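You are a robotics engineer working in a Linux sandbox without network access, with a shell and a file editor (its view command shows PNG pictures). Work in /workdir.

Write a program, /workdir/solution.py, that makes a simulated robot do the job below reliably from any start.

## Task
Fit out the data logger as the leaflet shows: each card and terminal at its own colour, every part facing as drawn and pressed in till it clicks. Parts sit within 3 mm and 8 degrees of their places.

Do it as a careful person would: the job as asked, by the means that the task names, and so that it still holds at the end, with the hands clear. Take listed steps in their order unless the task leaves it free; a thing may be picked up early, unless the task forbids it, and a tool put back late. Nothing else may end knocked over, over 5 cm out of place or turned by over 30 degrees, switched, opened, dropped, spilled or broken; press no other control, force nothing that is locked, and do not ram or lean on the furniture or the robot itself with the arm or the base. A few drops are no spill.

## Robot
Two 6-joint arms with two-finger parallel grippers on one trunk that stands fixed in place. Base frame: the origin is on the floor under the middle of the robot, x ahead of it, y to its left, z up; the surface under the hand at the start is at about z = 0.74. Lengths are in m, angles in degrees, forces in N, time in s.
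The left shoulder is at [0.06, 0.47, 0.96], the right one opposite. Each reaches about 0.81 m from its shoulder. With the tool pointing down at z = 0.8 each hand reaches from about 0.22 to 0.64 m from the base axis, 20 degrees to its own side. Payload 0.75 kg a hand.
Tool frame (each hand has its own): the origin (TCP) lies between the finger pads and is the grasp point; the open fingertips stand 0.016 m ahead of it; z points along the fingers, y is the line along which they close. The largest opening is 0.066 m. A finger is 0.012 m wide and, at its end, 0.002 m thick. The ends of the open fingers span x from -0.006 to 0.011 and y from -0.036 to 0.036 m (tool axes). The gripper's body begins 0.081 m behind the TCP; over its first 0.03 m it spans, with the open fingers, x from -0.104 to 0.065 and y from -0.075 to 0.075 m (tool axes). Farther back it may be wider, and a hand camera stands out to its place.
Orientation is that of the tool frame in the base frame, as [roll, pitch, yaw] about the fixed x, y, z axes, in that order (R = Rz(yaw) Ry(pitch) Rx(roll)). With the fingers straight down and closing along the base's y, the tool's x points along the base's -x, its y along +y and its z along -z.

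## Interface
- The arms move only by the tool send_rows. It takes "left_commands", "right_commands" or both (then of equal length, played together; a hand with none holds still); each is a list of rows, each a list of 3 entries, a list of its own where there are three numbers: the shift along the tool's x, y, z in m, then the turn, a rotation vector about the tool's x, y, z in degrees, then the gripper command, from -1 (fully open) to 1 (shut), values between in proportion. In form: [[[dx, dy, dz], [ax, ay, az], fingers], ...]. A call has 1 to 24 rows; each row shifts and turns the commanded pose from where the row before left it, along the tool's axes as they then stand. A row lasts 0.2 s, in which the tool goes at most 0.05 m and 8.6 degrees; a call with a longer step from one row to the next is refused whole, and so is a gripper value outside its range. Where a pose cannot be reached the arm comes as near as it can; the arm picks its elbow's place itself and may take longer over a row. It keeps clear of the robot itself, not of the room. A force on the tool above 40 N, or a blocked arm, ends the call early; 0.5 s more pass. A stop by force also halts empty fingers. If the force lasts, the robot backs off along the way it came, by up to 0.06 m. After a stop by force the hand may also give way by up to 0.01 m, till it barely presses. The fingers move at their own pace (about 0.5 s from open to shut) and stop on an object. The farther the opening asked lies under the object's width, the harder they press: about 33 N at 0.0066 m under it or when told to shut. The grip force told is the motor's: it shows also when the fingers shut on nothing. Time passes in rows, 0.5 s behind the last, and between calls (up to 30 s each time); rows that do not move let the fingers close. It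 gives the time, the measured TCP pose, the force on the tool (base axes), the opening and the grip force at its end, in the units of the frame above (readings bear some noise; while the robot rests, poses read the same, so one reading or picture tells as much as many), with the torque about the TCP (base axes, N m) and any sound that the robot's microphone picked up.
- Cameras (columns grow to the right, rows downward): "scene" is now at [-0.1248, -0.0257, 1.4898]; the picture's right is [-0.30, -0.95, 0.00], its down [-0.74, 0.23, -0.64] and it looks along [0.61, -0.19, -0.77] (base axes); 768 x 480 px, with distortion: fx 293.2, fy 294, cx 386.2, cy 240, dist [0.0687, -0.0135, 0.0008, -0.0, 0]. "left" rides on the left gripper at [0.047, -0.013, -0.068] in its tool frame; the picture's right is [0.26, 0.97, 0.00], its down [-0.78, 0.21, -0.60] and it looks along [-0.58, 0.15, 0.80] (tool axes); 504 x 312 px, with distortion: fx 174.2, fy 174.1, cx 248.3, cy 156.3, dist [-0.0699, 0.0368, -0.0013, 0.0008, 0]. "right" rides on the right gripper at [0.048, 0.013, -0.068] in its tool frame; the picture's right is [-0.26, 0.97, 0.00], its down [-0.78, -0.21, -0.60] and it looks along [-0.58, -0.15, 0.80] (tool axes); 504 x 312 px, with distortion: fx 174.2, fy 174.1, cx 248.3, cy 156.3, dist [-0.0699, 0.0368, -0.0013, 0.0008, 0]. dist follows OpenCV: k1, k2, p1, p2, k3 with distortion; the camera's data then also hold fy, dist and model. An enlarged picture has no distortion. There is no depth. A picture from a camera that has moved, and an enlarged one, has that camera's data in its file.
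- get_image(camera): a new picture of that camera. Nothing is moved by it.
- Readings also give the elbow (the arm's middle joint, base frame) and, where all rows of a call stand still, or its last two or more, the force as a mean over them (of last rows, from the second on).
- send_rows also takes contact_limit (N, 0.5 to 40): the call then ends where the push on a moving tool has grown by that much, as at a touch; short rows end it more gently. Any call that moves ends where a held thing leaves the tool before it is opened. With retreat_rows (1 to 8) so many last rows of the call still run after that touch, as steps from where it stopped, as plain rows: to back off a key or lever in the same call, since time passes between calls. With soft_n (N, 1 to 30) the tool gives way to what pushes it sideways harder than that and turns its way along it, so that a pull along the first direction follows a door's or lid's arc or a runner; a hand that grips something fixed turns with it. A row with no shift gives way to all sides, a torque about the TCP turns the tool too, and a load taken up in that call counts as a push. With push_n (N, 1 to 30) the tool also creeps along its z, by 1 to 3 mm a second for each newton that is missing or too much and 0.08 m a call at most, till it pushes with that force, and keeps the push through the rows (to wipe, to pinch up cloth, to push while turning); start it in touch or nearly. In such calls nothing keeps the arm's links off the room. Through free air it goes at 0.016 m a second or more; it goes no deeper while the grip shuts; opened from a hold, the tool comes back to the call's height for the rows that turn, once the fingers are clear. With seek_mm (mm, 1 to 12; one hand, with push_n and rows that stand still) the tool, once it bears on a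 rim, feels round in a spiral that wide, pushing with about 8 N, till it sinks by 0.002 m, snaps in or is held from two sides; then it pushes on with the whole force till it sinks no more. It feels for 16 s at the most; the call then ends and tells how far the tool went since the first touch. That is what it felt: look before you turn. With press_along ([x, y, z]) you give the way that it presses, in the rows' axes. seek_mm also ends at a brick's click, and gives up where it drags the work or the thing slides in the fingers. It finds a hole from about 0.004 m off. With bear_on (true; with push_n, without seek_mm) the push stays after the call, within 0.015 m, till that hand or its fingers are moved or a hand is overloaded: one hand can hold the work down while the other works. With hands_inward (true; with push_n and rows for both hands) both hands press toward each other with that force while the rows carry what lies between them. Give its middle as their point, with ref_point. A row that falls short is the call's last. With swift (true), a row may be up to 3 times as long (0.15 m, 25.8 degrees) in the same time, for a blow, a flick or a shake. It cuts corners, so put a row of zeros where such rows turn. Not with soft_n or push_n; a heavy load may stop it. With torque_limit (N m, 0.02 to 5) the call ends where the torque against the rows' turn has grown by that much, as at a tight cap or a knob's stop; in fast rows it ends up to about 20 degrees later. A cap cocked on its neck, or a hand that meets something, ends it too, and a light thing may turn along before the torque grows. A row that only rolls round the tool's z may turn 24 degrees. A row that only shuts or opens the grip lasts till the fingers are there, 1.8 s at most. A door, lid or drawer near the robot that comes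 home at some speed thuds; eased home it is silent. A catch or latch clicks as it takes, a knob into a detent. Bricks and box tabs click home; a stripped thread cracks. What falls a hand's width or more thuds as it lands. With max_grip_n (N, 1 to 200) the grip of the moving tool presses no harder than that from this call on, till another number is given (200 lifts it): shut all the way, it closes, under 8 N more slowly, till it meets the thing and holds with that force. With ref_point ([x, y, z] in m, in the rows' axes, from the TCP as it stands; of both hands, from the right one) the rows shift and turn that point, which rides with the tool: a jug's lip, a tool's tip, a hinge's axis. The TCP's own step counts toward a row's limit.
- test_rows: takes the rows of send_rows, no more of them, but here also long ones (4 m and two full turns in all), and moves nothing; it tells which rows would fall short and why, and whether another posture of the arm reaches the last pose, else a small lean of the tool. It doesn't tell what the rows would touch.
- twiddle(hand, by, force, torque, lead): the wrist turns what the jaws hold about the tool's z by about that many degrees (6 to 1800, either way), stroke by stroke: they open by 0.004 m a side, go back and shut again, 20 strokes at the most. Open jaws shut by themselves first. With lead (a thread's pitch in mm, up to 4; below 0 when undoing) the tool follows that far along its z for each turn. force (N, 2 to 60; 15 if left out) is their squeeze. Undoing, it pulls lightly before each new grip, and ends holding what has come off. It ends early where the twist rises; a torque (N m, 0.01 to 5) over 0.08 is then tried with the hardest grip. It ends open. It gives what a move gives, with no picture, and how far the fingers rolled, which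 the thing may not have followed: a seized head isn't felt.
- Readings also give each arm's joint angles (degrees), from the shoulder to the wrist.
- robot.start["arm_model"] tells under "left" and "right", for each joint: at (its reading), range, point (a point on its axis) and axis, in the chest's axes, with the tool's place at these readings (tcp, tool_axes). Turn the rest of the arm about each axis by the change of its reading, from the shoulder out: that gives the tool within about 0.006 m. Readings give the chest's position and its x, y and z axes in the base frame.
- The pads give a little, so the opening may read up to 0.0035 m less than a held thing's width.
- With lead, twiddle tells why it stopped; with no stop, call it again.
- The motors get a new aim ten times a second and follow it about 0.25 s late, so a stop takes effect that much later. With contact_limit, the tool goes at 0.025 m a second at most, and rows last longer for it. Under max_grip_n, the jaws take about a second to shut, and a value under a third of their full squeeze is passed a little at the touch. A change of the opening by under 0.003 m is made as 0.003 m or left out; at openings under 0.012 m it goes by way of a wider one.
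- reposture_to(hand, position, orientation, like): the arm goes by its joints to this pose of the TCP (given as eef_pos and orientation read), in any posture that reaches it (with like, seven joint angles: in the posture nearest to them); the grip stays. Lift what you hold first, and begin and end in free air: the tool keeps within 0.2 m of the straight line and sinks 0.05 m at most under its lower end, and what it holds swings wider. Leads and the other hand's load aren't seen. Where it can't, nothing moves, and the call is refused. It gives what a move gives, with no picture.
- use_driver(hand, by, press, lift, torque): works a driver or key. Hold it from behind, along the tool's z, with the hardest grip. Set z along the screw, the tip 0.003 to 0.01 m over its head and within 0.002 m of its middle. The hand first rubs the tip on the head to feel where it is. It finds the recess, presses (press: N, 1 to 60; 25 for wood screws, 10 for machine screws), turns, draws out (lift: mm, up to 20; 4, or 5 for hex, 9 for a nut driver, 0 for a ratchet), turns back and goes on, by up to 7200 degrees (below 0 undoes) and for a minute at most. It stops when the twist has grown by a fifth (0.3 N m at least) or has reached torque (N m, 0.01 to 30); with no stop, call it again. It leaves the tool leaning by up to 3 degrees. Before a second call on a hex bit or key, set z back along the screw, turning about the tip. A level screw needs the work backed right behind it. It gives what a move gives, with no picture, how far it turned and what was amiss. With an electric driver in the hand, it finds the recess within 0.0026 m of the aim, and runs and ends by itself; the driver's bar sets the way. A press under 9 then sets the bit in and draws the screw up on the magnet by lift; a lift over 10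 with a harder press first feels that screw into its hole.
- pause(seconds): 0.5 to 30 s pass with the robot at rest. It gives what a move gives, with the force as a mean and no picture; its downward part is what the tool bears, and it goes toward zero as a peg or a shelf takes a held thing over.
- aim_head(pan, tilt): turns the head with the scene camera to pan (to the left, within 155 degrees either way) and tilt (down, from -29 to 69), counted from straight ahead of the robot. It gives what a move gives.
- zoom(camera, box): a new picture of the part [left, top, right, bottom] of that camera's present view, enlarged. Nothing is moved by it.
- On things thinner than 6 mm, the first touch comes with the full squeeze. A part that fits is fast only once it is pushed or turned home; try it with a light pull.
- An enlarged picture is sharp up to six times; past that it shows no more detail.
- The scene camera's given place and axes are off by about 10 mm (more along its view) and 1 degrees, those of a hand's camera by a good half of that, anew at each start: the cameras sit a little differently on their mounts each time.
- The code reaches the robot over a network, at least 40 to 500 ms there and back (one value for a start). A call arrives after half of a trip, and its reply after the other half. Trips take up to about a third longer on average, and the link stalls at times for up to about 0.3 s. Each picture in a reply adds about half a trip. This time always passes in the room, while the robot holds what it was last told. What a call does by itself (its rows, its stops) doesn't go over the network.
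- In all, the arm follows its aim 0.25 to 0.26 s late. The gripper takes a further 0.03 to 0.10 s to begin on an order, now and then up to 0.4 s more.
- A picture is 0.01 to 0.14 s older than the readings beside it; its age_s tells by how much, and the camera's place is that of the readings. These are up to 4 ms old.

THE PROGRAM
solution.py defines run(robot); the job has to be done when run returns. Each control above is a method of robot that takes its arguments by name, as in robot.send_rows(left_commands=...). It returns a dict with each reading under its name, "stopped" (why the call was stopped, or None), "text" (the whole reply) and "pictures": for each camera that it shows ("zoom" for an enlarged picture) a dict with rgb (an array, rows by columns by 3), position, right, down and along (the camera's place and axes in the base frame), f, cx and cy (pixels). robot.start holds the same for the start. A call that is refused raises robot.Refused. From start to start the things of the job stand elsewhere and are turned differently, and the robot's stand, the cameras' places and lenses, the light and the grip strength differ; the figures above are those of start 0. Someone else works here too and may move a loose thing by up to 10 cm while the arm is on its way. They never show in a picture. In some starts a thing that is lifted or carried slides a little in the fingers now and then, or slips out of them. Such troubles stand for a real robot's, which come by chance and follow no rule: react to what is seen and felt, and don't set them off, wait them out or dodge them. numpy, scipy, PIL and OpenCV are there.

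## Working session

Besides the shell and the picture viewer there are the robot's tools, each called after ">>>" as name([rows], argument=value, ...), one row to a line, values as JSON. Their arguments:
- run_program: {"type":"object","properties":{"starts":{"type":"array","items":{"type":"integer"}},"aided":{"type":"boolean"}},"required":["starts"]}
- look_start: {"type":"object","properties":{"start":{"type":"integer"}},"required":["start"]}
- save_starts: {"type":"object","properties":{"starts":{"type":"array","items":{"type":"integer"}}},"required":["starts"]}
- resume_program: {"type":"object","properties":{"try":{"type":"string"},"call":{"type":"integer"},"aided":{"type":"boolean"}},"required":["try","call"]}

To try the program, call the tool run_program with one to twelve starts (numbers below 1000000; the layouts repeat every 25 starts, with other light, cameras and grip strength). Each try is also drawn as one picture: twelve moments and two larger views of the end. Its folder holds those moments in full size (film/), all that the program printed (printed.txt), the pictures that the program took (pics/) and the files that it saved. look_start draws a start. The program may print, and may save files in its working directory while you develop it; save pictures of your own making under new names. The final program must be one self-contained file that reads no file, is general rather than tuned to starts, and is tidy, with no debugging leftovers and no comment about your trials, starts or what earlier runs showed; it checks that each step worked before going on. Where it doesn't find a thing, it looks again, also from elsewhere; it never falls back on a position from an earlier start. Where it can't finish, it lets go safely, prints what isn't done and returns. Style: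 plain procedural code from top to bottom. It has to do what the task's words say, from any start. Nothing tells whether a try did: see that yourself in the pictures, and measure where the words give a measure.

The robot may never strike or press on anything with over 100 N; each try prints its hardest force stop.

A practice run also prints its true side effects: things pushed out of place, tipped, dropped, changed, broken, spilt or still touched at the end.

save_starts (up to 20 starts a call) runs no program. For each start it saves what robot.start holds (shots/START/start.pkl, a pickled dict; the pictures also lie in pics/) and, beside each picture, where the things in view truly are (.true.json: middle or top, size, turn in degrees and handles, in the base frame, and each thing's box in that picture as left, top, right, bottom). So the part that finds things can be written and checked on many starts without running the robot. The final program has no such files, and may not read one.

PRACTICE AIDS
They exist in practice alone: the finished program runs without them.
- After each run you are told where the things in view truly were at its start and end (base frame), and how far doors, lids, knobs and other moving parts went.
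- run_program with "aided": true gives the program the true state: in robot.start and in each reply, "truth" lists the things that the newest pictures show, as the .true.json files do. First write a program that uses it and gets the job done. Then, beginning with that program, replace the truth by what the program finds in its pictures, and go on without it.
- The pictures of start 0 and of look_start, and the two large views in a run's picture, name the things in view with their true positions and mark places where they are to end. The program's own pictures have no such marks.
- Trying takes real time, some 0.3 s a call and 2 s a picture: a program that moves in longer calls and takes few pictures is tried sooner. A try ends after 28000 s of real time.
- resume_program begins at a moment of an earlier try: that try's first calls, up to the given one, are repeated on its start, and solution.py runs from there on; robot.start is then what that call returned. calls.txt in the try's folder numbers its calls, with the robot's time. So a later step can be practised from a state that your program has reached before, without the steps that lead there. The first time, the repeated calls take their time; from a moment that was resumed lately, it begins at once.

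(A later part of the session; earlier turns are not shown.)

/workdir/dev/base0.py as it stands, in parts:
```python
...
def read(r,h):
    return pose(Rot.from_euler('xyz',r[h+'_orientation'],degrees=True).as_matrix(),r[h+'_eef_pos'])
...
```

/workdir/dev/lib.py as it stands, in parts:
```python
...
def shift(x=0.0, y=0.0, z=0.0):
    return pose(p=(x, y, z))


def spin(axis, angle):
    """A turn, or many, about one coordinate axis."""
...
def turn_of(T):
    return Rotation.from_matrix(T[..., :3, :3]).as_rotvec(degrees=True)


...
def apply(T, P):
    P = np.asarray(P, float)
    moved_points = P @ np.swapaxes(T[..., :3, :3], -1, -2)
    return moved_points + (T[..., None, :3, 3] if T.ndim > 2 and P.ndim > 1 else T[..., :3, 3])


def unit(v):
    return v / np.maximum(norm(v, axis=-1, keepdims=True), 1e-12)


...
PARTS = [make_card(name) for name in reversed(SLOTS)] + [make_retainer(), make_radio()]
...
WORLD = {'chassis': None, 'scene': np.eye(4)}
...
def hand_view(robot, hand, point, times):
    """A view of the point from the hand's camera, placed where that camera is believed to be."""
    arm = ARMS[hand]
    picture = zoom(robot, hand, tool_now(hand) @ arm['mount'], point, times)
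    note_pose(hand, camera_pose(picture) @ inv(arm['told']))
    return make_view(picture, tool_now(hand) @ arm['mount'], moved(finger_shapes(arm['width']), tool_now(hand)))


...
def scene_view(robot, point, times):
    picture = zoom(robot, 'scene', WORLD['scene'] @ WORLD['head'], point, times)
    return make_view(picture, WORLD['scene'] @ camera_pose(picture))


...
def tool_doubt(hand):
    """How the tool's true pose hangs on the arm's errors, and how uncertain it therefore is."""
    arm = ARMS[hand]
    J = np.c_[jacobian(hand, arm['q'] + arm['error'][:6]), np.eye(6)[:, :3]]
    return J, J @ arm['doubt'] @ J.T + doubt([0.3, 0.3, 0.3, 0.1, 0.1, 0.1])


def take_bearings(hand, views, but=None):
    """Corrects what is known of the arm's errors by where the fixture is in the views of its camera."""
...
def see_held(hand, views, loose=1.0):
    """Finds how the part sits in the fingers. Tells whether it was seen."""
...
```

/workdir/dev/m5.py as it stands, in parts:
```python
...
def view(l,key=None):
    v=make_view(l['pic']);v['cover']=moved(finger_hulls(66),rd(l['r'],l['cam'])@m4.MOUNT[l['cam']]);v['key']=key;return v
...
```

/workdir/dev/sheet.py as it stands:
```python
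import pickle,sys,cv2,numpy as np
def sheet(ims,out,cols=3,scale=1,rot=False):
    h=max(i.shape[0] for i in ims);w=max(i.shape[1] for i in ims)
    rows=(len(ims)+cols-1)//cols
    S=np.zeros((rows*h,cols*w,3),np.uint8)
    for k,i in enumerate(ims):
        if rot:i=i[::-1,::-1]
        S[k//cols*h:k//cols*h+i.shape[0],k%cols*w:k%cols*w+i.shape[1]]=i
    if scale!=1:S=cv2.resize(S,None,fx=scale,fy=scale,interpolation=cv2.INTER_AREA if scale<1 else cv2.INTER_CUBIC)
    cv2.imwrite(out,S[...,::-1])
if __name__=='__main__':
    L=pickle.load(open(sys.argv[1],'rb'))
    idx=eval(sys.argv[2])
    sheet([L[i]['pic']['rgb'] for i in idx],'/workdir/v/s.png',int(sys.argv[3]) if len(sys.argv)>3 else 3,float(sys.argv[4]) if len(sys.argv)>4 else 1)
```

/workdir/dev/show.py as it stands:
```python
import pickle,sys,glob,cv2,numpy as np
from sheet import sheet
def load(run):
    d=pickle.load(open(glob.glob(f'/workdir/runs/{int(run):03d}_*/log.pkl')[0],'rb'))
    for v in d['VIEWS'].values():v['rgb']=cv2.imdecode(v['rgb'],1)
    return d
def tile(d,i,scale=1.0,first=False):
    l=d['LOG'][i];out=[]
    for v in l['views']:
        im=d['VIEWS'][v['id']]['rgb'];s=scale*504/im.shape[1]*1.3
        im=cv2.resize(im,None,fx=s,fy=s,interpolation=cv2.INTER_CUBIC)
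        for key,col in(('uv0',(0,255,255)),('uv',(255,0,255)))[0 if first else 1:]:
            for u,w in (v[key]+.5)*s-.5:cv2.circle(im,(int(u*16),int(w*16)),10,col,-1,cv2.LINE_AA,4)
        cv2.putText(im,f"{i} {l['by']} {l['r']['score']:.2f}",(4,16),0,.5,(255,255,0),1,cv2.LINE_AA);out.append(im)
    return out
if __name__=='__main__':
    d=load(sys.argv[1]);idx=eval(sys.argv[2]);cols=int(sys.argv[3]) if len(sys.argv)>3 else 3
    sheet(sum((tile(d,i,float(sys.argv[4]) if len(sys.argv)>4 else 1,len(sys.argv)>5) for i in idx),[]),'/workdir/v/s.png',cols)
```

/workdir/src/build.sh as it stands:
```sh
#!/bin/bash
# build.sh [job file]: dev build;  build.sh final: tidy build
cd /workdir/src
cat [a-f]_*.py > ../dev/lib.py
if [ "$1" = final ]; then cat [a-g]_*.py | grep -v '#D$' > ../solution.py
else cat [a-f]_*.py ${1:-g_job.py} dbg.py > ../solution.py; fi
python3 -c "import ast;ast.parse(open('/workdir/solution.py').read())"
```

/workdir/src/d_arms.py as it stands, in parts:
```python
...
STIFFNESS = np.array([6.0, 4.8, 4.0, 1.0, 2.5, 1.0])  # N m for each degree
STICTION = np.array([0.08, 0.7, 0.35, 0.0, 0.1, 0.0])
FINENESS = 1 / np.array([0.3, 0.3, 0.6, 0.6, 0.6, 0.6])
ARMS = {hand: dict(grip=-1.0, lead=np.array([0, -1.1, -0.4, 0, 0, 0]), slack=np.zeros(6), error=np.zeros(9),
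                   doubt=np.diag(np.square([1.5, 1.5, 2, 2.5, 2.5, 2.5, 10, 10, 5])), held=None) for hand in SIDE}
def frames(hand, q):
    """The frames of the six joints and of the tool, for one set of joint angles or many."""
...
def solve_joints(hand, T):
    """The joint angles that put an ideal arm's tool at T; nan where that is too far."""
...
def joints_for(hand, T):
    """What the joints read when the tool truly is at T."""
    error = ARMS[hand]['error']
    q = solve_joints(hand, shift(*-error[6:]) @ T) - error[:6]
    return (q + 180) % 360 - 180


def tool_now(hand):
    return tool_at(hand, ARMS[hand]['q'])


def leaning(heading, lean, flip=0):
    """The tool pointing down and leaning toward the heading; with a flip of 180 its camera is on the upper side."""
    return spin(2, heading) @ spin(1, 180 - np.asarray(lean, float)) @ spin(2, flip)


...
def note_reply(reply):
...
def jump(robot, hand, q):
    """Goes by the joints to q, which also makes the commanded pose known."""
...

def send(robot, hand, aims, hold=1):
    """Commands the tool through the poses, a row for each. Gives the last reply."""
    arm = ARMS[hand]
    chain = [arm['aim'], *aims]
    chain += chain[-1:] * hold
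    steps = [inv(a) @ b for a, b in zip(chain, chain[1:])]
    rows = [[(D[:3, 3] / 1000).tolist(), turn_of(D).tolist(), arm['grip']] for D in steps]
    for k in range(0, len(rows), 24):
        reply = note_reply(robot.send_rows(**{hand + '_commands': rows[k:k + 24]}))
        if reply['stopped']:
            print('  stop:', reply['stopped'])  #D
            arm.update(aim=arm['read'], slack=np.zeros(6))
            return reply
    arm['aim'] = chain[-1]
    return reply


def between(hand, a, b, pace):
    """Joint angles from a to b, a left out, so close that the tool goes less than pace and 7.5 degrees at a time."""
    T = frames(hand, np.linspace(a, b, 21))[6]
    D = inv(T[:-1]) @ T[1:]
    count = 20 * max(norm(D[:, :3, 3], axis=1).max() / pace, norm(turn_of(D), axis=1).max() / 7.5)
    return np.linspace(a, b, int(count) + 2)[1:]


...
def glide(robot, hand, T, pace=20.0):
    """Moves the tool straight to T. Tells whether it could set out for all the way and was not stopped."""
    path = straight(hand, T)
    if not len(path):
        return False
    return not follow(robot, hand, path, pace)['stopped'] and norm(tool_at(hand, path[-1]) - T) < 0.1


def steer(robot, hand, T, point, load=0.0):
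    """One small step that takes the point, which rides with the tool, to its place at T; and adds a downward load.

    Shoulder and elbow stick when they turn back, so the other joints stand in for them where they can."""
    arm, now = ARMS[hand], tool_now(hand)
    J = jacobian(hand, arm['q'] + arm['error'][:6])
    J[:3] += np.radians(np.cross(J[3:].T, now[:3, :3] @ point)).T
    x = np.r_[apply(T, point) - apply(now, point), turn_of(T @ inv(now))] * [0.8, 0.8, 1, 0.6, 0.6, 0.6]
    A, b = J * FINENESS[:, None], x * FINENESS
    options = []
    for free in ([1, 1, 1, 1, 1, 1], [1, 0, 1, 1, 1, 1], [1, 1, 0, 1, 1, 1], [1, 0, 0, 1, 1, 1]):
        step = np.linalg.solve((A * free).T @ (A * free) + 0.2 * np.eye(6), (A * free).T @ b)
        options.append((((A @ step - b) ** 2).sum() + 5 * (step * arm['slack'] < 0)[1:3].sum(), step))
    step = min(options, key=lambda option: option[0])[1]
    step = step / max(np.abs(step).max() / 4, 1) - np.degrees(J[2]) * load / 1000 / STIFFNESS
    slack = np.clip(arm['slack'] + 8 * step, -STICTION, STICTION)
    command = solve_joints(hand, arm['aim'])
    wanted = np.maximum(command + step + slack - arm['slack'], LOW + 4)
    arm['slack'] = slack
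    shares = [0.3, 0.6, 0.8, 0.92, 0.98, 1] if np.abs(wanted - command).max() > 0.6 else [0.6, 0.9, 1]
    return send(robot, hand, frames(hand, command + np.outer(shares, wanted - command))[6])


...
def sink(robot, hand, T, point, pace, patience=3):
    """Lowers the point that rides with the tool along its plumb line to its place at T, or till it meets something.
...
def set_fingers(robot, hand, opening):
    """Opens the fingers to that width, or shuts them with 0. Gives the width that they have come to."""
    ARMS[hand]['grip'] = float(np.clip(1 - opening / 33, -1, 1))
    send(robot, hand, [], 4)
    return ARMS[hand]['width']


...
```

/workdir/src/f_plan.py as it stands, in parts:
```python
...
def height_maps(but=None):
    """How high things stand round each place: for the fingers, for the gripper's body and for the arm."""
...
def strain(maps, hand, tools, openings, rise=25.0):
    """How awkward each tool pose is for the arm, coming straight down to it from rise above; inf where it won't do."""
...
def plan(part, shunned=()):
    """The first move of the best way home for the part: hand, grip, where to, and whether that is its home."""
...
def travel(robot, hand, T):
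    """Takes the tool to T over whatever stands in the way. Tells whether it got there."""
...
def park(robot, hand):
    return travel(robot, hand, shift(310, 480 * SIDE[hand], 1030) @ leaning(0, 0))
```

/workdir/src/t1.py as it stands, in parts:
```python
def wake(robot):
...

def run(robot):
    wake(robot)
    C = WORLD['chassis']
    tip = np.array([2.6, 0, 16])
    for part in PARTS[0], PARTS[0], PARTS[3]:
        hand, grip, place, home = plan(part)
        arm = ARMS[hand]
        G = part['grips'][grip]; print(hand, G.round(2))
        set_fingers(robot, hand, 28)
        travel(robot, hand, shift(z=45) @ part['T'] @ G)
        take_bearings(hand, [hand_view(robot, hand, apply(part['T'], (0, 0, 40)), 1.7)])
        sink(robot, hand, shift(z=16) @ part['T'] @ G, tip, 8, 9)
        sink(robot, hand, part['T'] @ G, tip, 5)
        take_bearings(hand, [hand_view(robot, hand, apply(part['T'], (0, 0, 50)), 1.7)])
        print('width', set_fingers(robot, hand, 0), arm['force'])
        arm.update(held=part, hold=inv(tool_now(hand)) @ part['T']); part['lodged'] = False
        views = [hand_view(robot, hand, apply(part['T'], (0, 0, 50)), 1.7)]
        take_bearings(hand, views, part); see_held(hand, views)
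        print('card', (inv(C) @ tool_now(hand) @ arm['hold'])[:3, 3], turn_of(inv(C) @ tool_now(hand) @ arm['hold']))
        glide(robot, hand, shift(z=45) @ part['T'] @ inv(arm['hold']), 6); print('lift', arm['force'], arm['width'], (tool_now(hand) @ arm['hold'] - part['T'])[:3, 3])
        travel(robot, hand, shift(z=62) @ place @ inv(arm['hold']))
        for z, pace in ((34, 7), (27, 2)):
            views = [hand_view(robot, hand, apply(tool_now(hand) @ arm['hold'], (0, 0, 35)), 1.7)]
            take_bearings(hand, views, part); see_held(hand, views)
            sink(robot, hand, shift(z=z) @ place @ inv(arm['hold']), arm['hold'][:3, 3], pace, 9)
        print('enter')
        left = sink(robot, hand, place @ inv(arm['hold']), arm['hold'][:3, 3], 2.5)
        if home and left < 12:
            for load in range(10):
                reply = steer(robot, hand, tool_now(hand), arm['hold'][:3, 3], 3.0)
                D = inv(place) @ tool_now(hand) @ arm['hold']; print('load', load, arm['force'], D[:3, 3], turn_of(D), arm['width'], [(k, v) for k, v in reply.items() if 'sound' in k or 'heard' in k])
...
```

```bash
cd /workdir/src
python3 - <<'E'
s=open('d_arms.py').read()
a=s.index('def send(');b=s.index('def between(')
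new='''def send(robot, hand, aims, hold=1, **options):
    """Commands the tool through the poses, a row for each, in steps of whole tenths of a mm. Gives the last reply."""
    arm, rows = ARMS[hand], []
    for T in aims:
        step = inv(arm['aim']) @ T
        step[:3, 3] = step[:3, 3].round(1)
        rows.append([(step[:3, 3] / 1000).tolist(), turn_of(step).tolist(), arm['grip']])
        arm['aim'] = arm['aim'] @ step
    rows += [[[0, 0, 0], [0, 0, 0], arm['grip']]] * hold
    for k in range(0, len(rows), 24):
        reply = note_reply(robot.send_rows(**{hand + '_commands': rows[k:k + 24]}, **options))
        if reply['stopped']:
            print('  stop:', reply['stopped'])  #D
            arm.update(aim=arm['read'], slack=np.zeros(6))
            break
    return reply


'''
s=s[:a]+new+s[b:]
s=s.replace("STICTION = np.array([0.08, 0.7, 0.35, 0.0, 0.1, 0.0])","STICTION = np.array([0.04, 0.6, 0.2, 0.0, 0.05, 0.0])")
s=s.replace("* [0.8, 0.8, 1, 0.6, 0.6, 0.6]","* [0.6, 0.6, 1, 0.5, 0.5, 0.5]")
s=s.replace("""    shares = [0.3, 0.6, 0.8, 0.92, 0.98, 1] if np.abs(wanted - command).max() > 0.6 else [0.6, 0.9, 1]
    return send(robot, hand, frames(hand, command + np.outer(shares, wanted - command))[6])""","""    return send(robot, hand, frames(hand, between(hand, command, wanted, 6))[6])""")
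open('d_arms.py','w').write(s)
s=open('t1.py').read()
a=s.index("    for part in PARTS[0]")
s=s[:a]+'''    part = PARTS[3]
    hand, grip, place, home = plan(part)
    arm = ARMS[hand]
    G = part['grips'][grip]; print(hand, G.round(2))
    set_fingers(robot, hand, 28)
    travel(robot, hand, shift(z=45) @ part['T'] @ G)
    take_bearings(hand, [hand_view(robot, hand, apply(part['T'], (0, 0, 40)), 1.7)])
    sink(robot, hand, shift(z=16) @ part['T'] @ G, tip, 8, 9)
    sink(robot, hand, part['T'] @ G, tip, 5)
    print('width', set_fingers(robot, hand, 0), arm['force'])
    arm.update(held=part, hold=inv(tool_now(hand)) @ part['T']); part['lodged'] = False
    glide(robot, hand, shift(z=45) @ part['T'] @ inv(arm['hold']), 6)
    travel(robot, hand, shift(z=62) @ place @ inv(arm['hold']))
    def state(tag):
        D = inv(place) @ tool_now(hand) @ arm['hold']; print(tag, 'F', arm['force'], 'p', D[:3, 3], 'r', turn_of(D), arm['width'], 'lag', (solve_joints(hand, arm['aim']) - arm['q']).round(1))
    for dx, dy, push in ((0, 0, 8), (0, 3, 8), (3, 0, 8), (-2, -2.5, 8), (0, 0, 22)):
        views = [hand_view(robot, hand, apply(tool_now(hand) @ arm['hold'], (0, 0, 35)), 1.7)]
        take_bearings(hand, views, part); see_held(hand, views)
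        sink(robot, hand, shift(dx, dy, 28) @ place @ inv(arm['hold']), arm['hold'][:3, 3], 5, 9)
        state('before %s %s' % (dx, dy)); lag = solve_joints(hand, arm['aim']) - arm['q']
        reply = send(robot, hand, [], 6, push_n=push, seek_mm=4, press_along=(-tool_now(hand)[2, :3]).tolist())
        print('\\n'.join(l for l in reply['text'].split('\\n') if not l.startswith(('right', 'chest', 'head', 'left_e', 'left_j', 'left_o')))); print([k for k in reply if not k.startswith(('left', 'right'))])
        state('after')
        send(robot, hand, [], 3); state('still')
        if push < 10:
            arm['aim'] = arm['read']
            glide(robot, hand, shift(z=45) @ place @ inv(arm['hold']), 6); state('lifted')
            jump(robot, hand, joints_for(hand, shift(z=50) @ place @ inv(arm['hold']))); state('jumped')
    views = [hand_view(robot, hand, apply(tool_now(hand) @ arm['hold'], (0, 0, 35)), 1.7)]
    take_bearings(hand, views, part); see_held(hand, views); state('end')
    set_fingers(robot, hand, 21)
    arm['aim'] = arm['read']
    glide(robot, hand, shift(z=40) @ tool_now(hand))
'''
open('t2.py','w').write(s)
E
./build.sh t2.py
```

```text
(no output)
```

>>> run_program(starts=[0])

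```text
start 0: the program ran to its end; ended at 149 s after 77 calls; force stops 1, the hardest at 40 N; side effects: none; picture: runs/017_start0/film.png
truly, at the start (base frame, m): power card middle [0.543, 0.137, 0.785], turned -90.0 degrees; processor card middle [0.543, 0.217, 0.785], turned -90.0 degrees; input card middle [0.543, 0.097, 0.785], turned -90.0 degrees; memory card middle [0.543, 0.177, 0.785], turned -90.0 degrees; card retainer middle [0.563, -0.31, 0.753], turned -121.0 degrees; radio module middle [0.524, -0.189, 0.76], turned 52.0 degrees; two way terminal middle [0.266, -0.13, 0.746], turned -87.0 degrees; three way terminal middle [0.428, -0.148, 0.754], turned 142.0 degrees; four way terminal middle [0.443, -0.279, 0.754], turned 50.0 degrees; red work t-shirt middle [0.527, -0.512, 0.784], its own corners (two of the hem, then the upper outer ends) [[0.433, -0.52, 0.743], [0.537, -0.494, 0.742], [0.446, -0.637, 0.752], [0.459, -0.453, 0.741]], the middle of its top edge [0.636, -0.544, 0.744], 12% lying open; logger chassis middle [0.543, -0.045, 0.793], turned -90.0 degrees; logger assembly jig middle [0.535, -0.045, 0.755], turned -90.0 degrees; yellow bench cloth middle [0.738, 0.645, 0.764], its own corners [[0.802, 0.673, 0.742], [0.807, 0.585, 0.761], [0.679, 0.571, 0.754], [0.803, 0.756, 0.741]], 17% lying open
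truly, at the end (base frame, m): power card middle [0.563, 0.016, 0.807], turned -90.0 degrees; processor card middle [0.543, 0.217, 0.785], turned -90.0 degrees; input card middle [0.543, 0.097, 0.785], turned -90.0 degrees; memory card middle [0.543, 0.177, 0.785], turned -90.0 degrees; card retainer middle [0.563, -0.31, 0.753], turned -121.0 degrees; radio module middle [0.524, -0.189, 0.76], turned 51.0 degrees; two way terminal middle [0.266, -0.13, 0.746], turned -87.0 degrees; three way terminal middle [0.428, -0.148, 0.754], turned 142.0 degrees; four way terminal middle [0.443, -0.279, 0.754], turned 50.0 degrees; logger chassis middle [0.543, -0.045, 0.793], turned -90.0 degrees; logger assembly jig middle [0.535, -0.045, 0.755], turned -90.0 degrees; data logger leaflet middle [0.784, 0.025, 0.873], turned -94.0 degrees; red work t-shirt middle [0.527, -0.512, 0.784], its own corners (two of the hem, then the upper outer ends) [[0.433, -0.52, 0.743], [0.537, -0.494, 0.742], [0.446, -0.637, 0.752], [0.459, -0.453, 0.741]], the middle of its top edge [0.636, -0.544, 0.744], 12% lying open
                                                                                                                                                                                                                                                                                                                                                                                                                                                                                                                                                                                                                                                                                                                                                                                                                                                                                                                                                                                                                                                                                                                                                                                                                                                                                                                                  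                                                                                                                                                                                                                                                                                                                                                                                                                                                                                                                                                                                                                                                                                                                                                                                                                                                                                                                                                                                                                                                                                                                                                                                                                                                                .
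```

```bash
cd /workdir; cut -c1-260 runs/017_start0/printed.txt | grep -v "^    error" | sed -n '16,140p'
```

```text
   [4]  bearings left [-0.2 -0.  -0.2 -0.1  0.4 -0.1] 0.63 prior [2.9 3.6 4.5 0.9 0.7 0.9]
    sink [-0.9  3.5 10.6] [0.3 0.9 0.3] [-4.   3.2  1.4] [ 0.  -0.4 -0.8 -0.6 -0.1  0.2]
    sink [0.6 0.7 5.4] [-0.1  0.2  0.1] [-2.3  3.3  1.4] [-0.  -0.2 -0.8  0.1 -0.2 -0.6]
    sink [-0.3 -0.1 -0.3] [ 0.1  0.4 -0.1] [-2.6  0.6  2.1] [-0.1 -0.3 -0.7  0.  -0.2 -0.5]
    sink [-0.6 -0.7 10.4] [ 0.1  0.5 -0.3] [-1.3  2.   2.8] [-0.2 -0.3 -0.7 -0.2 -0.1 -0.1]
    sink [ 0.6 -1.1  8.8] [-0.1  0.3 -0.3] [-0.3  0.5  2.5] [-0.2  0.  -0.7 -0.2 -0.1 -0. ]
    sink [ 0.3 -0.6  2.5] [ 0.   0.5 -0.2] [-1.6  2.3  1.5] [-0.1 -0.1 -0.7  0.   0.1 -0.2]
    sink [ 0.2 -0.  -0.1] [ 0.1  0.5 -0. ] [-1.5  0.4  1.9] [-0.  -0.1 -0.7 -0.2  0.2  0. ]
width 13.0 [-3.7  2.4  2.8]
  travel left [  54.   53.   45.  -40.   58. -114.] lift 10 short 0
   [5]  bearings left [-0.5  0.5 -0.4  0.1 -0.   0.1] 0.6 prior [4.1 2.5 3.6 0.7 0.7 0.7]
   [6]  held [ 1.  -0.   0.1 -0.   0.7  0.2] 0.67
    sink [ 1.4  1.7 24.8] [ 0.6 -0.1  0.2] [-6.8  7.5  0.7] [-0.2 -0.8 -0.3  0.  -0.5 -0.1]
    sink [ 2.4  0.  19.8] [ 0.2 -0.2  0.2] [ 0.5 -1.2  0.9] [-0.  -0.7 -0.5  0.2  0.1 -0.3]
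    sink [ 2.3 -0.4 18.9] [ 0.1 -0.2  0.2] [-0.8  0.2  0.6] [ 0.  -0.4 -0.5  0.3  0.1 -0.3]
    sink [-0.7  0.9 11.2] [0.4 0.6 0.4] [-2.8  5.7  0.2] [ 0.1 -0.4 -0.8 -0.1  0.2 -0.2]
    sink [-0.8  0.7  6.6] [0.6 0.8 0.3] [-3.7  3.4  1.8] [ 0.1 -0.4 -0.5 -0.4 -0.2  0.2]
    sink [-0.9 -0.   1.5] [0.4 0.9 0.4] [-2.8  2.8  0.6] [ 0.1 -0.4 -0.5 -0.7 -0.3  0.2]
    sink [-0.2 -0.5 -1.9] [0.7 0.5 0.1] [ 1.2 -1.9  1.8] [ 0.  -0.5 -0.8 -0.2  0.1  0. ]
before 0 0 F [ 1.2 -1.9  1.8] p [-0.18 -0.54 26.08] r [0.71 0.51 0.1 ] 12.7 lag [ 0.  -0.5 -0.8 -0.2  0.1  0. ]
  stop: stopped in row 6 (left hand): it sank and bears again, or is held from two sides; the commanded pose is now the measured one
t: 83.7
left_force: [-4.0, 4.7, 0.3]
left_mean force: [1.01, -1.34, 6.94]
left_torque: [-0.08, -0.2, -0.14]
left_gripper_width: 0.0127
left_grasp_force: 33.2
left joints allow a turn about the tool's z of: [70.0, -280.0]
the left tool went since the first touch: [-0.0035, 0.0034, -0.0197]
stopped in row 6 (left hand): it sank and bears again, or is held from two sides; the commanded pose is now the measured one
['stopped', 'text', 't', 'the left tool went since the first touch', 'chest position', 'chest axes', 'head pan, tilt', 'stopped in row 6 (left hand)', 'pictures']
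after F [-4.   4.7  0.3] p [2.24 1.43 5.64] r [ 0.65 -3.15  0.18] 12.7 lag [0. 0. 0. 0. 0. 0.]
still F [-2.1  4.6 -0.9] p [2.24 1.43 5.64] r [ 0.65 -3.15  0.18] 12.7 lag [0. 0. 0. 0. 0. 0.]
lifted F [ 0.4 -1.5 -2.5] p [ 2.55 -3.37 54.74] r [-0.84 -0.67 -0.06] 12.7 lag [-0.  -1.3 -0.1 -0.2  0.2  0.1]
jumped F [ 1.6 -3.5  0. ] p [ 0.85 -1.4  53.05] r [-0.42 -0.26 -0.16] 12.7 lag [ 0.  -0.8 -0.7 -0.2  0.6 -0.1]
   [7]  bearings left [-0.5  0.3 -0.3 -0.1 -0.1 -0. ] 0.61 prior [1.4 1.5 2.2 0.5 0.4 0.4]
   [8]  held [ 0.2 -0.1 -0.2 -0.5 -0.3  0.1] 0.68
    sink [-0.8  0.6 18. ] [ 0.2  0.4 -0. ] [-2.2  1.9  0.4] [-0.1 -0.8 -0.9 -0.   0.2 -0.3]
    sink [-0.4  0.5 10.6] [ 0.6  0.7 -0.1] [-5.8  8.5  0.1] [-0.1 -0.8 -0.  -0.4 -0.4  0.4]
    sink [-0.5 -0.1  7. ] [ 0.3  0.6 -0. ] [ 1.2 -2.   1.6] [-0.1 -0.9  0.4 -0.6 -0.8  0.5]
    sink [0.6 0.1 3.2] [-0.2  0.5  0. ] [-0.8  1.1  2. ] [-0.  -0.8  0.5 -0.8 -0.8  0.6]
    sink [ 1.2  0.3 -0.9] [-0.   0.3 -0.3] [ 0.6 -1.6  2. ] [ 0.2 -0.8  0.3 -0.8 -0.4  0.8]
    sink [ 0.9  1.9 -3.2] [ 0.3  0.  -0.2] [ 2.5 -3.9  3.5] [ 0.2 -0.7 -0.4 -0.2  0.1  0.4]
before 0 3 F [ 2.5 -3.9  3.5] p [ 0.9   4.88 24.79] r [ 0.28  0.01 -0.19] 12.7 lag [ 0.2 -0.7 -0.4 -0.2  0.1  0.4]
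  stop: stopped in row 6 (left hand): it sank and bears again, or is held from two sides; the commanded pose is now the measured one
t: 101.7
left_force: [-3.3, 6.3, -0.1]
left_mean force: [-3.28, 3.29, 5.44]
left_torque: [-0.12, -0.27, -0.13]
left_gripper_width: 0.0127
left_grasp_force: 33.1
left joints allow a turn about the tool's z of: [60.0, -280.0]
the left tool went since the first touch: [0.0003, -0.001, -0.0154]
stopped in row 6 (left hand): it sank and bears again, or is held from two sides; the commanded pose is now the measured one
['stopped', 'text', 't', 'the left tool went since the first touch', 'chest position', 'chest axes', 'head pan, tilt', 'stopped in row 6 (left hand)', 'pictures']
after F [-3.3  6.3 -0.1] p [1.45 0.75 5.44] r [ 0.3  -0.35 -0.49] 12.7 lag [0. 0. 0. 0. 0. 0.]
still F [-3.8  4.9 -0.6] p [1.45 0.75 5.44] r [ 0.3  -0.35 -0.49] 12.7 lag [0. 0. 0. 0. 0. 0.]
lifted F [ 13.2 -17.2 -13.8] p [-2.14  2.85 19.5 ] r [0.89 0.97 0.36] 13.0 lag [ 0.2 -4.1 -1.   0.1  0.8 -0.7]
jumped F [  9.8 -10.6 -11.6] p [-2.8   3.17 22.21] r [0.96 1.19 0.49] 13.0 lag [ 0.2 -3.7 -0.8 -0.1  0.7 -0.8]
   [9]  bearings left [-0.1  0.5  0.2 -0.  -0.   0. ] 0.58 prior [1.1 1.3 1.7 0.4 0.4 0.3]
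   [10]  held [-0.7  0.   2.2 -1.   1.  -0.2] 0.68
before 3 0 F [  9.8 -10.6 -11.6] p [-2.14  1.03 19.84] r [ 0.17  0.35 -0.  ] 13.0 lag [ 0.1 -3.7 -0.7 -0.2  0.4 -0.7]
  stop: stopped in row 6 (left hand): it sank and bears again, or is held from two sides; the commanded pose is now the measured one
t: 114.0
left_force: [-4.5, 6.9, -0.1]
left_mean force: [-1.27, 1.3, 3.49]
left_torque: [-0.15, -0.21, -0.22]
left_gripper_width: 0.013
left_grasp_force: 33.3
left joints allow a turn about the tool's z of: [60.0, -280.0]
the left tool went since the first touch: [0.0015, -0.0003, -0.0097]
stopped in row 6 (left hand): it sank and bears again, or is held from two sides; the commanded pose is now the measured one
['stopped', 'text', 't', 'the left tool went since the first touch', 'chest position', 'chest axes', 'head pan, tilt', 'stopped in row 6 (left hand)', 'pictures']
after F [-4.5  6.9 -0.1] p [ 5.25 -0.25 11.56] r [ 1.15 -1.33  1.57] 13.0 lag [0. 0. 0. 0. 0. 0.]
still F [-4.1  5.7 -1.3] p [ 5.1  -0.21 11.62] r [ 1.22 -1.23  1.52] 13.0 lag [ 0.  -0.1  0.2 -0.1 -0.1  0.2]
  stop: stopped in row 6 (left hand): the force on the tool passed its limit at 40 N (the readings are from after the stop); the commanded pose is now the measured one
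lifted F [-4.8  7.8 -1.8] p [ 2.65  1.76 12.64] r [ 0.69 -0.45  1.08] 13.0 lag [0. 0. 0. 0. 0. 0.]
jumped F [ 19.9 -24.1  -8.3] p [-2.93  2.8  16.26] r [1.32 1.21 0.64] 13.2 lag [ 0.1 -4.7 -0.1  0.1  0.4 -0.9]
   [11]  bearings left [ 0.2 -0.3 -0.1 -0.   0.   0. ] 0.57 prior [1.  1.1 1.5 0.3 0.3 0.3]
   [12]  held [ 0.   0.1  0.3 -1.   1.6  0. ] 0.7
before -2 -2.5 F [ 19.9 -24.1  -8.3] p [-2.41  1.25 15.98] r [ 0.65 -0.29 -0.1 ] 13.2 lag [-0.1 -4.7  0.   0.   0.3 -1. ]
  stop: stopped in row 6 (left hand): it sank and bears again, or is held from two sides; the commanded pose is now the measured one
t: 124.9
left_force: [-5.0, 9.6, -1.3]
left_mean force: [-0.19, -1.07, 2.76]
left_torque: [-0.24, -0.14, -0.29]
left_gripper_width: 0.013
left_grasp_force: 32.8
left joints allow a turn about the tool's z of: [60.0, -280.0]
the left tool went since the first touch: [0.0021, 0.0009, -0.0047]
stops so far: 1, the hardest at 40 N
stopped in row 6 (left hand): it sank and bears again, or is held from two sides; the commanded pose is now the measured one
['stopped', 'text', 't', 'the left tool went since the first touch', 'chest position', 'chest axes', 'head pan, tilt', 'stops so far', 'stopped in row 6 (left hand)', 'pictures']
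after F [-5.   9.6 -1.3] p [ 5.47 -1.5  11.21] r [ 0.05 -1.64 -0.14] 13.0 lag [0. 0. 0. 0. 0. 0.]
still F [-5.7  8.7 -2. ] p [ 5.55 -1.4  11.2 ] r [ 0.12 -1.64 -0.08] 13.0 lag [-0.  -0.1  0.2 -0.  -0.2  0.1]
lifted F [ 15.8 -18.1 -15.1] p [-1.83  1.89 18.81] r [1.   0.56 0.1 ] 13.0 lag [ 0.  -4.  -1.4  0.5  1.3 -0.9]
jumped F [ 2.7 -4.3 -6.1] p [-3.46  1.96 25.33] r [0.92 1.09 0.16] 13.2 lag [ 0.1 -3.2 -1.1 -0.2  0.8 -0.4]
   [13]  bearings left [ 0.2 -0.7  4.7 -0.3 -0.3  0. ] 0.57 prior [0.9 0.9 1.3 0.3 0.3 0.3]
   [14]  held [ 0.2 -0.1 -0.2  0.5  2.  -0.3] 0.75
    sink [0.4 1.3 5.5] [ 0.6 -1.2  0.5] [ 3.7 -6.2 -0.4] [-0.2 -1.2 -1.1  0.4  0.1 -0.5]
    sink [ 1.6 -0.9  4.8] [-0.1 -0.9  0.2] [ 1.2 -2.   0. ] [-0.1 -0.9 -1.1  0.2  0.1 -0.3]
    sink [-0.4 -1.9  6. ] [-0.3 -0.4  0. ] [-6.5  7.8 -1. ] [-0.2 -0.5 -0.8 -0.2 -0.3  0.1]
    sink [ 0.6 -1.6  1.1] [-0.6 -0.4  0.1] [-2.9  4.5  0.7] [-0.2 -0.1 -1.6  0.   0.6 -0.6]
    sink [-0.1 -0.3 -0. ] [-0.3 -0.1 -0. ] [-6.   8.4  0.5] [-0.1 -0.  -1.7 -0.1  0.6 -0.4]
before 0 0 F [-6.   8.4  0.5] p [-0.07 -0.27 27.99] r [-0.31 -0.11 -0.02] 13.0 lag [-0.1 -0.  -1.7 -0.1  0.6 -0.4]
  stop: stopped in row 6 (left hand): it sank and bears again, or is held from two sides; the commanded pose is now the measured one
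t: 143.3
left_force: [-6.4, 6.0, 3.1]
left_mean force: [-1.17, 0.33, 8.31]
left_torque: [-0.24, -0.22, -0.2]
left_gripper_width: 0.0127
left_grasp_force: 32.3
left joints allow a turn about the tool's z of: [60.0, -280.0]
the left tool went since the first touch: [-0.0011, 0.0013, -0.023]
heard: snap
stops so far: 1, the hardest at 40 N
stopped in row 6 (left hand): it sank and bears again, or is held from two sides; the commanded pose is now the measured one
['stopped', 'text', 't', 'the left tool went since the first touch', 'chest position', 'chest axes', 'head pan, tilt', 'heard', 'stops so far', 'stopped in row 6 (left hand)', 'pictures']
after F [-6.4  6.   3.1] p [ 2.64 -0.09 -1.39] r [ 0.18 -1.43 -0.6 ] 12.7 lag [0. 0. 0. 0. 0. 0.]
still F [-4.9  5.6  1.1] p [ 2.49 -0.12 -1.33] r [ 0.18 -1.32 -0.61] 12.7 lag [ 0.  -0.   0.1 -0.2 -0.1  0.2]
   [15]  bearings left [-0.3  0.6 -4.9  0.3  0.3  0. ] 0.57 prior [1.  1.1 1.4 0.3 0.3 0.3]
   [16]  held [-0.5  0.1  0.7  2.1 -3.2  0.5] 0.71
end F [-4.9  5.6  1.1] p [-1.49  0.31  2.27] r [1.85 1.63 0.31] 12.7 lag [-0.1 -0.2  0.4 -0.2 -0.4  0.2]
cpu 7 pictures 14
                                                                                                                                                                                                                                                                    
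```

```bash
cd /workdir
cd dev; python3 show.py 17 "[7,9,10,11,13,15]" 3 1.0
```

```text
(no output)
```

View /workdir/v/s.png

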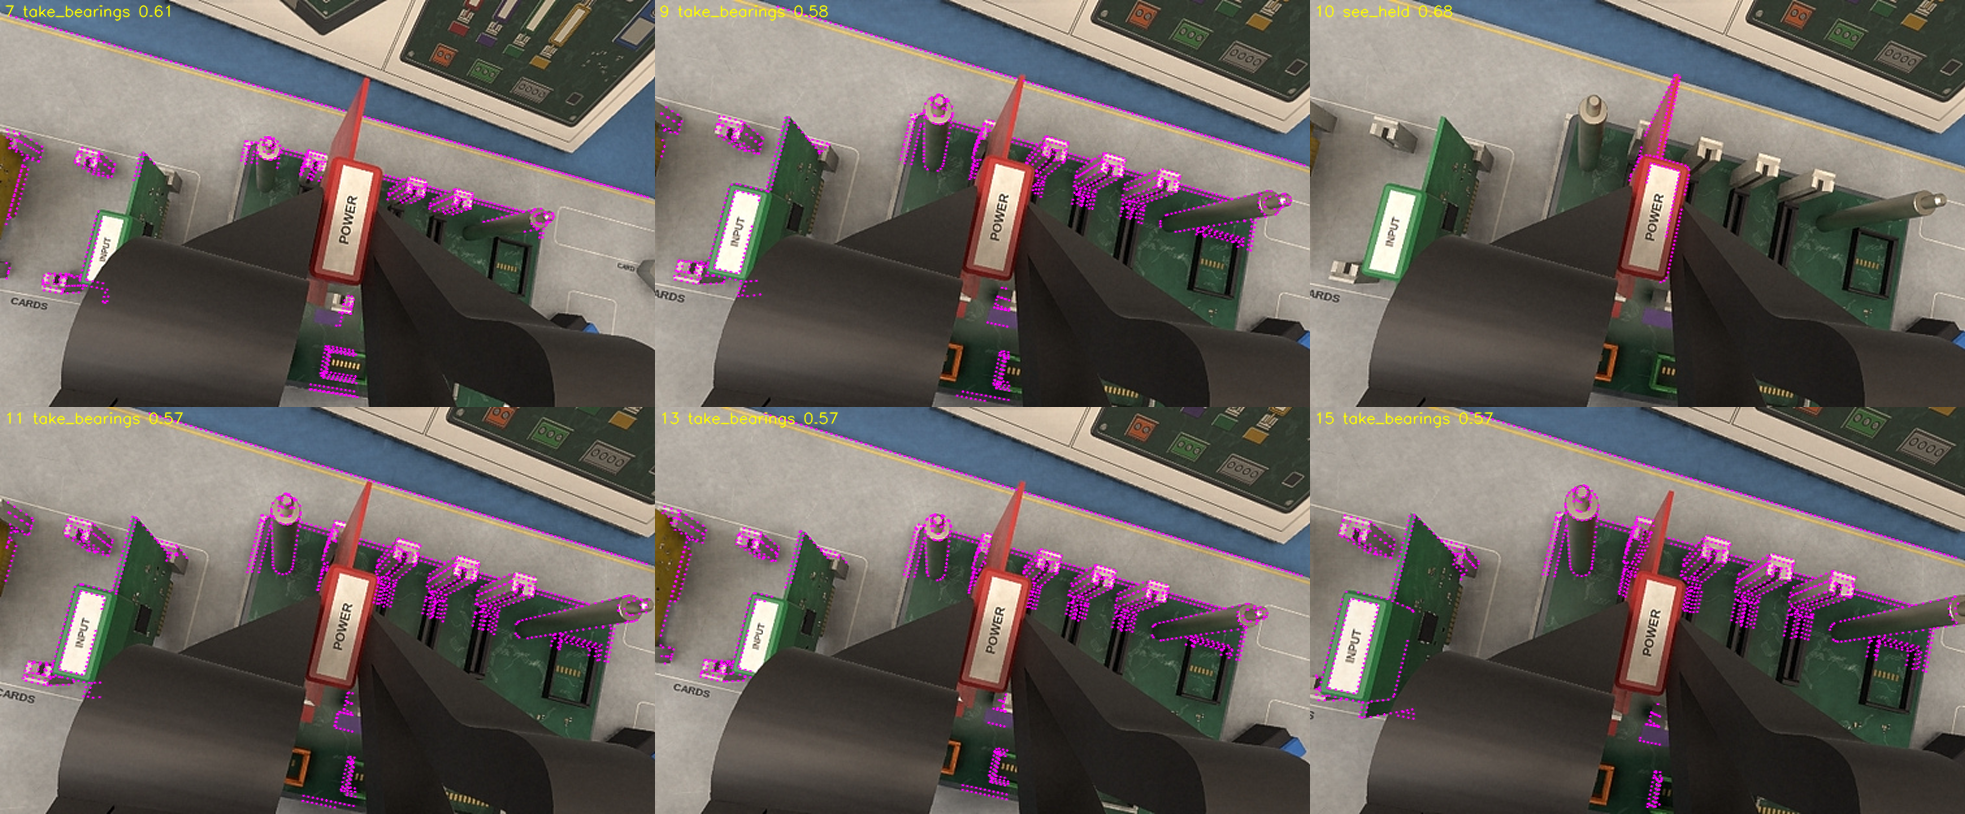

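```bash
cd /workdir/src; cat >> f_plan.py <<'E'
def vantage(robot, hand, point, facing=None, distance=1.0):
    """Takes the hand's camera to where it sees the point, if possible at a slant along the line of facing."""
    tools = np.concatenate([leaning(np.arange(0, 360, 15), lean, flip) for lean in (0, 15, 30) for flip in (0, 180)])
    tools = shift(*point) @ tools @ shift(46 * distance, 0, -70 * distance)
    sight = unit(point - (tools @ ARMS[hand]['mount'])[:, :3, 3])
    costs = strain(height_maps(), hand, shift(z=-20) @ tools, 66) + np.abs(joints_for(hand, tools)[:, 5]) / 150
    costs += 0 if facing is None else 10 * np.maximum(0.6 - np.abs(sight @ facing), 0)
    costs = np.nan_to_num(costs, nan=np.inf, posinf=np.inf)
    return np.isfinite(costs.min()) and travel(robot, hand, tools[costs.argmin()])


E
python3 - <<'E'
s=open('t1.py').read()
a=s.index("def run(robot)")
open('t0.py','w').write(s[:a])
open('t3.py','w').write(s[:a]+'''def run(robot):
    global EXTRA
    wake(robot)
    C = WORLD['chassis']; EXTRA = []
    truth = {t['name']: t for t in robot.get_image(camera='scene')['truth']}
    D = C @ shift(-543, -truth['logger chassis']['centre'][1] * 1000, -748)
    def keep(tag, view, **k):
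        EXTRA.append(dict(tag=tag, id=view['id'], T=view['T'], cover=view['cover'], truth=truth, D=D, **k))
    for y in (-200, 150):
        keep('wide', scene_view(robot, (480, y, 748), 3))
    for part in PARTS[4:]:
        t = truth[part['name']]; p = apply(D, np.array(t['centre']) * 1000)
        keep('scene', scene_view(robot, p, 6), name=part['name'])
        part['T'] = shift(p[0], p[1], t['foot_top_z'][0] * 1000) @ spin(2, t['yaw'] + 90) @ part['rests'][0]
    for part in PARTS[4:]:
        t = truth[part['name']]; p = apply(D, np.array(t['centre']) * 1000)
        hand = 'right' if p[1] < 0 else 'left'
        for a in (0, 90):
            if vantage(robot, hand, p, spin(2, t['yaw'] + a)[:3, 0]):
                keep('hand', hand_view(robot, hand, p, 4 if part['name'] != 'card retainer' else 1.8), name=part['name'], hand=hand, spread=tool_doubt(hand)[1], pivot=tool_now(hand)[:3, 3])
        if hand == 'left':
            park(robot, hand)
''')
E
./build.sh t3.py
```

```text
(no output)
```

>>> run_program(starts=[1,5], aided=true)

```text
start 1: the program crashed; ended at 38 s after 20 calls; force stops 0; side effects: none; picture: runs/018_start1/film.png
truly, at the start (base frame, m): power card middle [0.543, 0.187, 0.785], turned -90.0 degrees; processor card middle [0.543, 0.267, 0.785], turned -90.0 degrees; input card middle [0.543, 0.147, 0.785], turned -90.0 degrees; memory card middle [0.543, 0.227, 0.785], turned -90.0 degrees; card retainer middle [0.652, -0.186, 0.753], turned -77.0 degrees; radio module middle [0.645, -0.318, 0.752], turned -79.0 degrees; two way terminal middle [0.435, -0.209, 0.754], turned -17.0 degrees; three way terminal middle [0.455, -0.064, 0.754], turned -84.0 degrees; four way terminal middle [0.438, -0.272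, 0.754], turned 99.0 degrees; logger chassis middle [0.543, 0.005, 0.793], turned -90.0 degrees; logger assembly jig middle [0.535, 0.005, 0.755], turned -90.0 degrees; red work t-shirt middle [0.527, -0.462, 0.784], its own corners (two of the hem, then the upper outer ends) [[0.434, -0.47, 0.743], [0.537, -0.444, 0.742], [0.446, -0.587, 0.752], [0.459, -0.403, 0.741]], the middle of its top edge [0.636, -0.493, 0.744], 12% lying open
truly, at the end (base frame, m): power card middle [0.543, 0.187, 0.785], turned -90.0 degrees; processor card middle [0.543, 0.267, 0.785], turned -90.0 degrees; input card middle [0.543, 0.147, 0.785], turned -90.0 degrees; memory card middle [0.543, 0.227, 0.785], turned -90.0 degrees; card retainer middle [0.652, -0.186, 0.753], turned -77.0 degrees; radio module middle [0.645, -0.318, 0.752], turned -79.0 degrees; two way terminal middle [0.435, -0.209, 0.754], turned -17.0 degrees; three way terminal middle [0.455, -0.064, 0.754], turned -84.0 degrees; four way terminal middle [0.438, -0.272, 0.754], turned 99.0 degrees; red work t-shirt middle [0.527, -0.462, 0.784], its own corners (two of the hem, then the upper outer ends) [[0.434, -0.47, 0.743], [0.537, -0.444, 0.742], [0.446, -0.587, 0.752], [0.459, -0.403, 0.741]], the middle of its top edge [0.636, -0.493, 0.744], 12% lying open
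                                                                                                                                                                                                                                                                                                                                                                                                                                                                                                                                                                                                                                                                                                                                                                                                                                                                                                                                                                                                                                                                                                                                                                                                                                                                                                                                                                                                                                                                                                                                                                                                                                                                                                                                                                                                                                                                                                                                                                                                                                                                .
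Traceback (most recent call last):
  File "solution.py", line 978, in run
    _run(robot)
    ~~~~^^^^^^^
  File "solution.py", line 937, in run
    D = C @ shift(-543, -truth['logger chassis']['centre'][1] * 1000, -748)
                         ~~~~~^^^^^^^^^^^^^^^^^^
KeyError: 'logger chassis'

start 5: the program crashed; ended at 39 s after 20 calls; force stops 0; side effects: none; picture: runs/018_start5/film.png
truly, at the start (base frame, m): power card middle [0.543, 0.137, 0.785], turned -90.0 degrees; processor card middle [0.543, 0.217, 0.785], turned -90.0 degrees; input card middle [0.543, 0.097, 0.785], turned -90.0 degrees; memory card middle [0.543, 0.177, 0.785], turned -90.0 degrees; card retainer middle [0.666, -0.269, 0.75], turned 100.0 degrees; radio module middle [0.52, -0.282, 0.76], turned 178.0 degrees; two way terminal middle [0.398, -0.217, 0.747], turned -39.0 degrees; three way terminal middle [0.436, -0.146, 0.754], turned 179.0 degrees; four way terminal middle [0.34, -0.211, 0.746], turned 88.0 degrees; logger chassis middle [0.543, -0.045, 0.793], turned -90.0 degrees; logger assembly jig middle [0.535, -0.045, 0.755], turned -90.0 degrees; red work t-shirt middle [0.527, -0.512, 0.784], its own corners (two of the hem, then the upper outer ends) [[0.433, -0.52, 0.743], [0.537, -0.494, 0.742], [0.446, -0.637, 0.752], [0.459, -0.453, 0.741]], the middle of its top edge [0.636, -0.544, 0.744], 12% lying open
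truly, at the end (base frame, m): power card middle [0.543, 0.137, 0.785], turned -90.0 degrees; processor card middle [0.543, 0.217, 0.785], turned -90.0 degrees; input card middle [0.543, 0.097, 0.785], turned -90.0 degrees; memory card middle [0.543, 0.177, 0.785], turned -90.0 degrees; card retainer middle [0.666, -0.269, 0.75], turned 100.0 degrees; radio module middle [0.52, -0.282, 0.76], turned 178.0 degrees; two way terminal middle [0.398, -0.217, 0.747], turned -39.0 degrees; three way terminal middle [0.436, -0.146, 0.754], turned 179.0 degrees; four way terminal middle [0.34, -0.211, 0.746], turned 88.0 degrees; red work t-shirt middle [0.527, -0.512, 0.784], its own corners (two of the hem, then the upper outer ends) [[0.433, -0.52, 0.743], [0.537, -0.494, 0.742], [0.446, -0.637, 0.752], [0.459, -0.453, 0.741]], the middle of its top edge [0.636, -0.544, 0.744], 12% lying open
                                                                                                                                                                                                                                                                                                                                                                                                                                                                                                                                                                                                                                                                                                                                                                                                                                                                                                                                                                                                                                                                                                                                                                                                                                                                                                                                                                                                                                                                                                                                                        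                                                                                                                                                                                                                                                                                                                                                                                                                                                                                                        .
Traceback (most recent call last):
  File "solution.py", line 978, in run
    _run(robot)
    ~~~~^^^^^^^
  File "solution.py", line 937, in run
    D = C @ shift(-543, -truth['logger chassis']['centre'][1] * 1000, -748)
                         ~~~~~^^^^^^^^^^^^^^^^^^
KeyError: 'logger chassis'
```

```bash
cd /workdir/src; sed -i "s/robot.get_image(camera='scene')\['truth'\]/robot.start['truth']/" t3.py; ./build.sh t3.py
```

```text
(no output)
```

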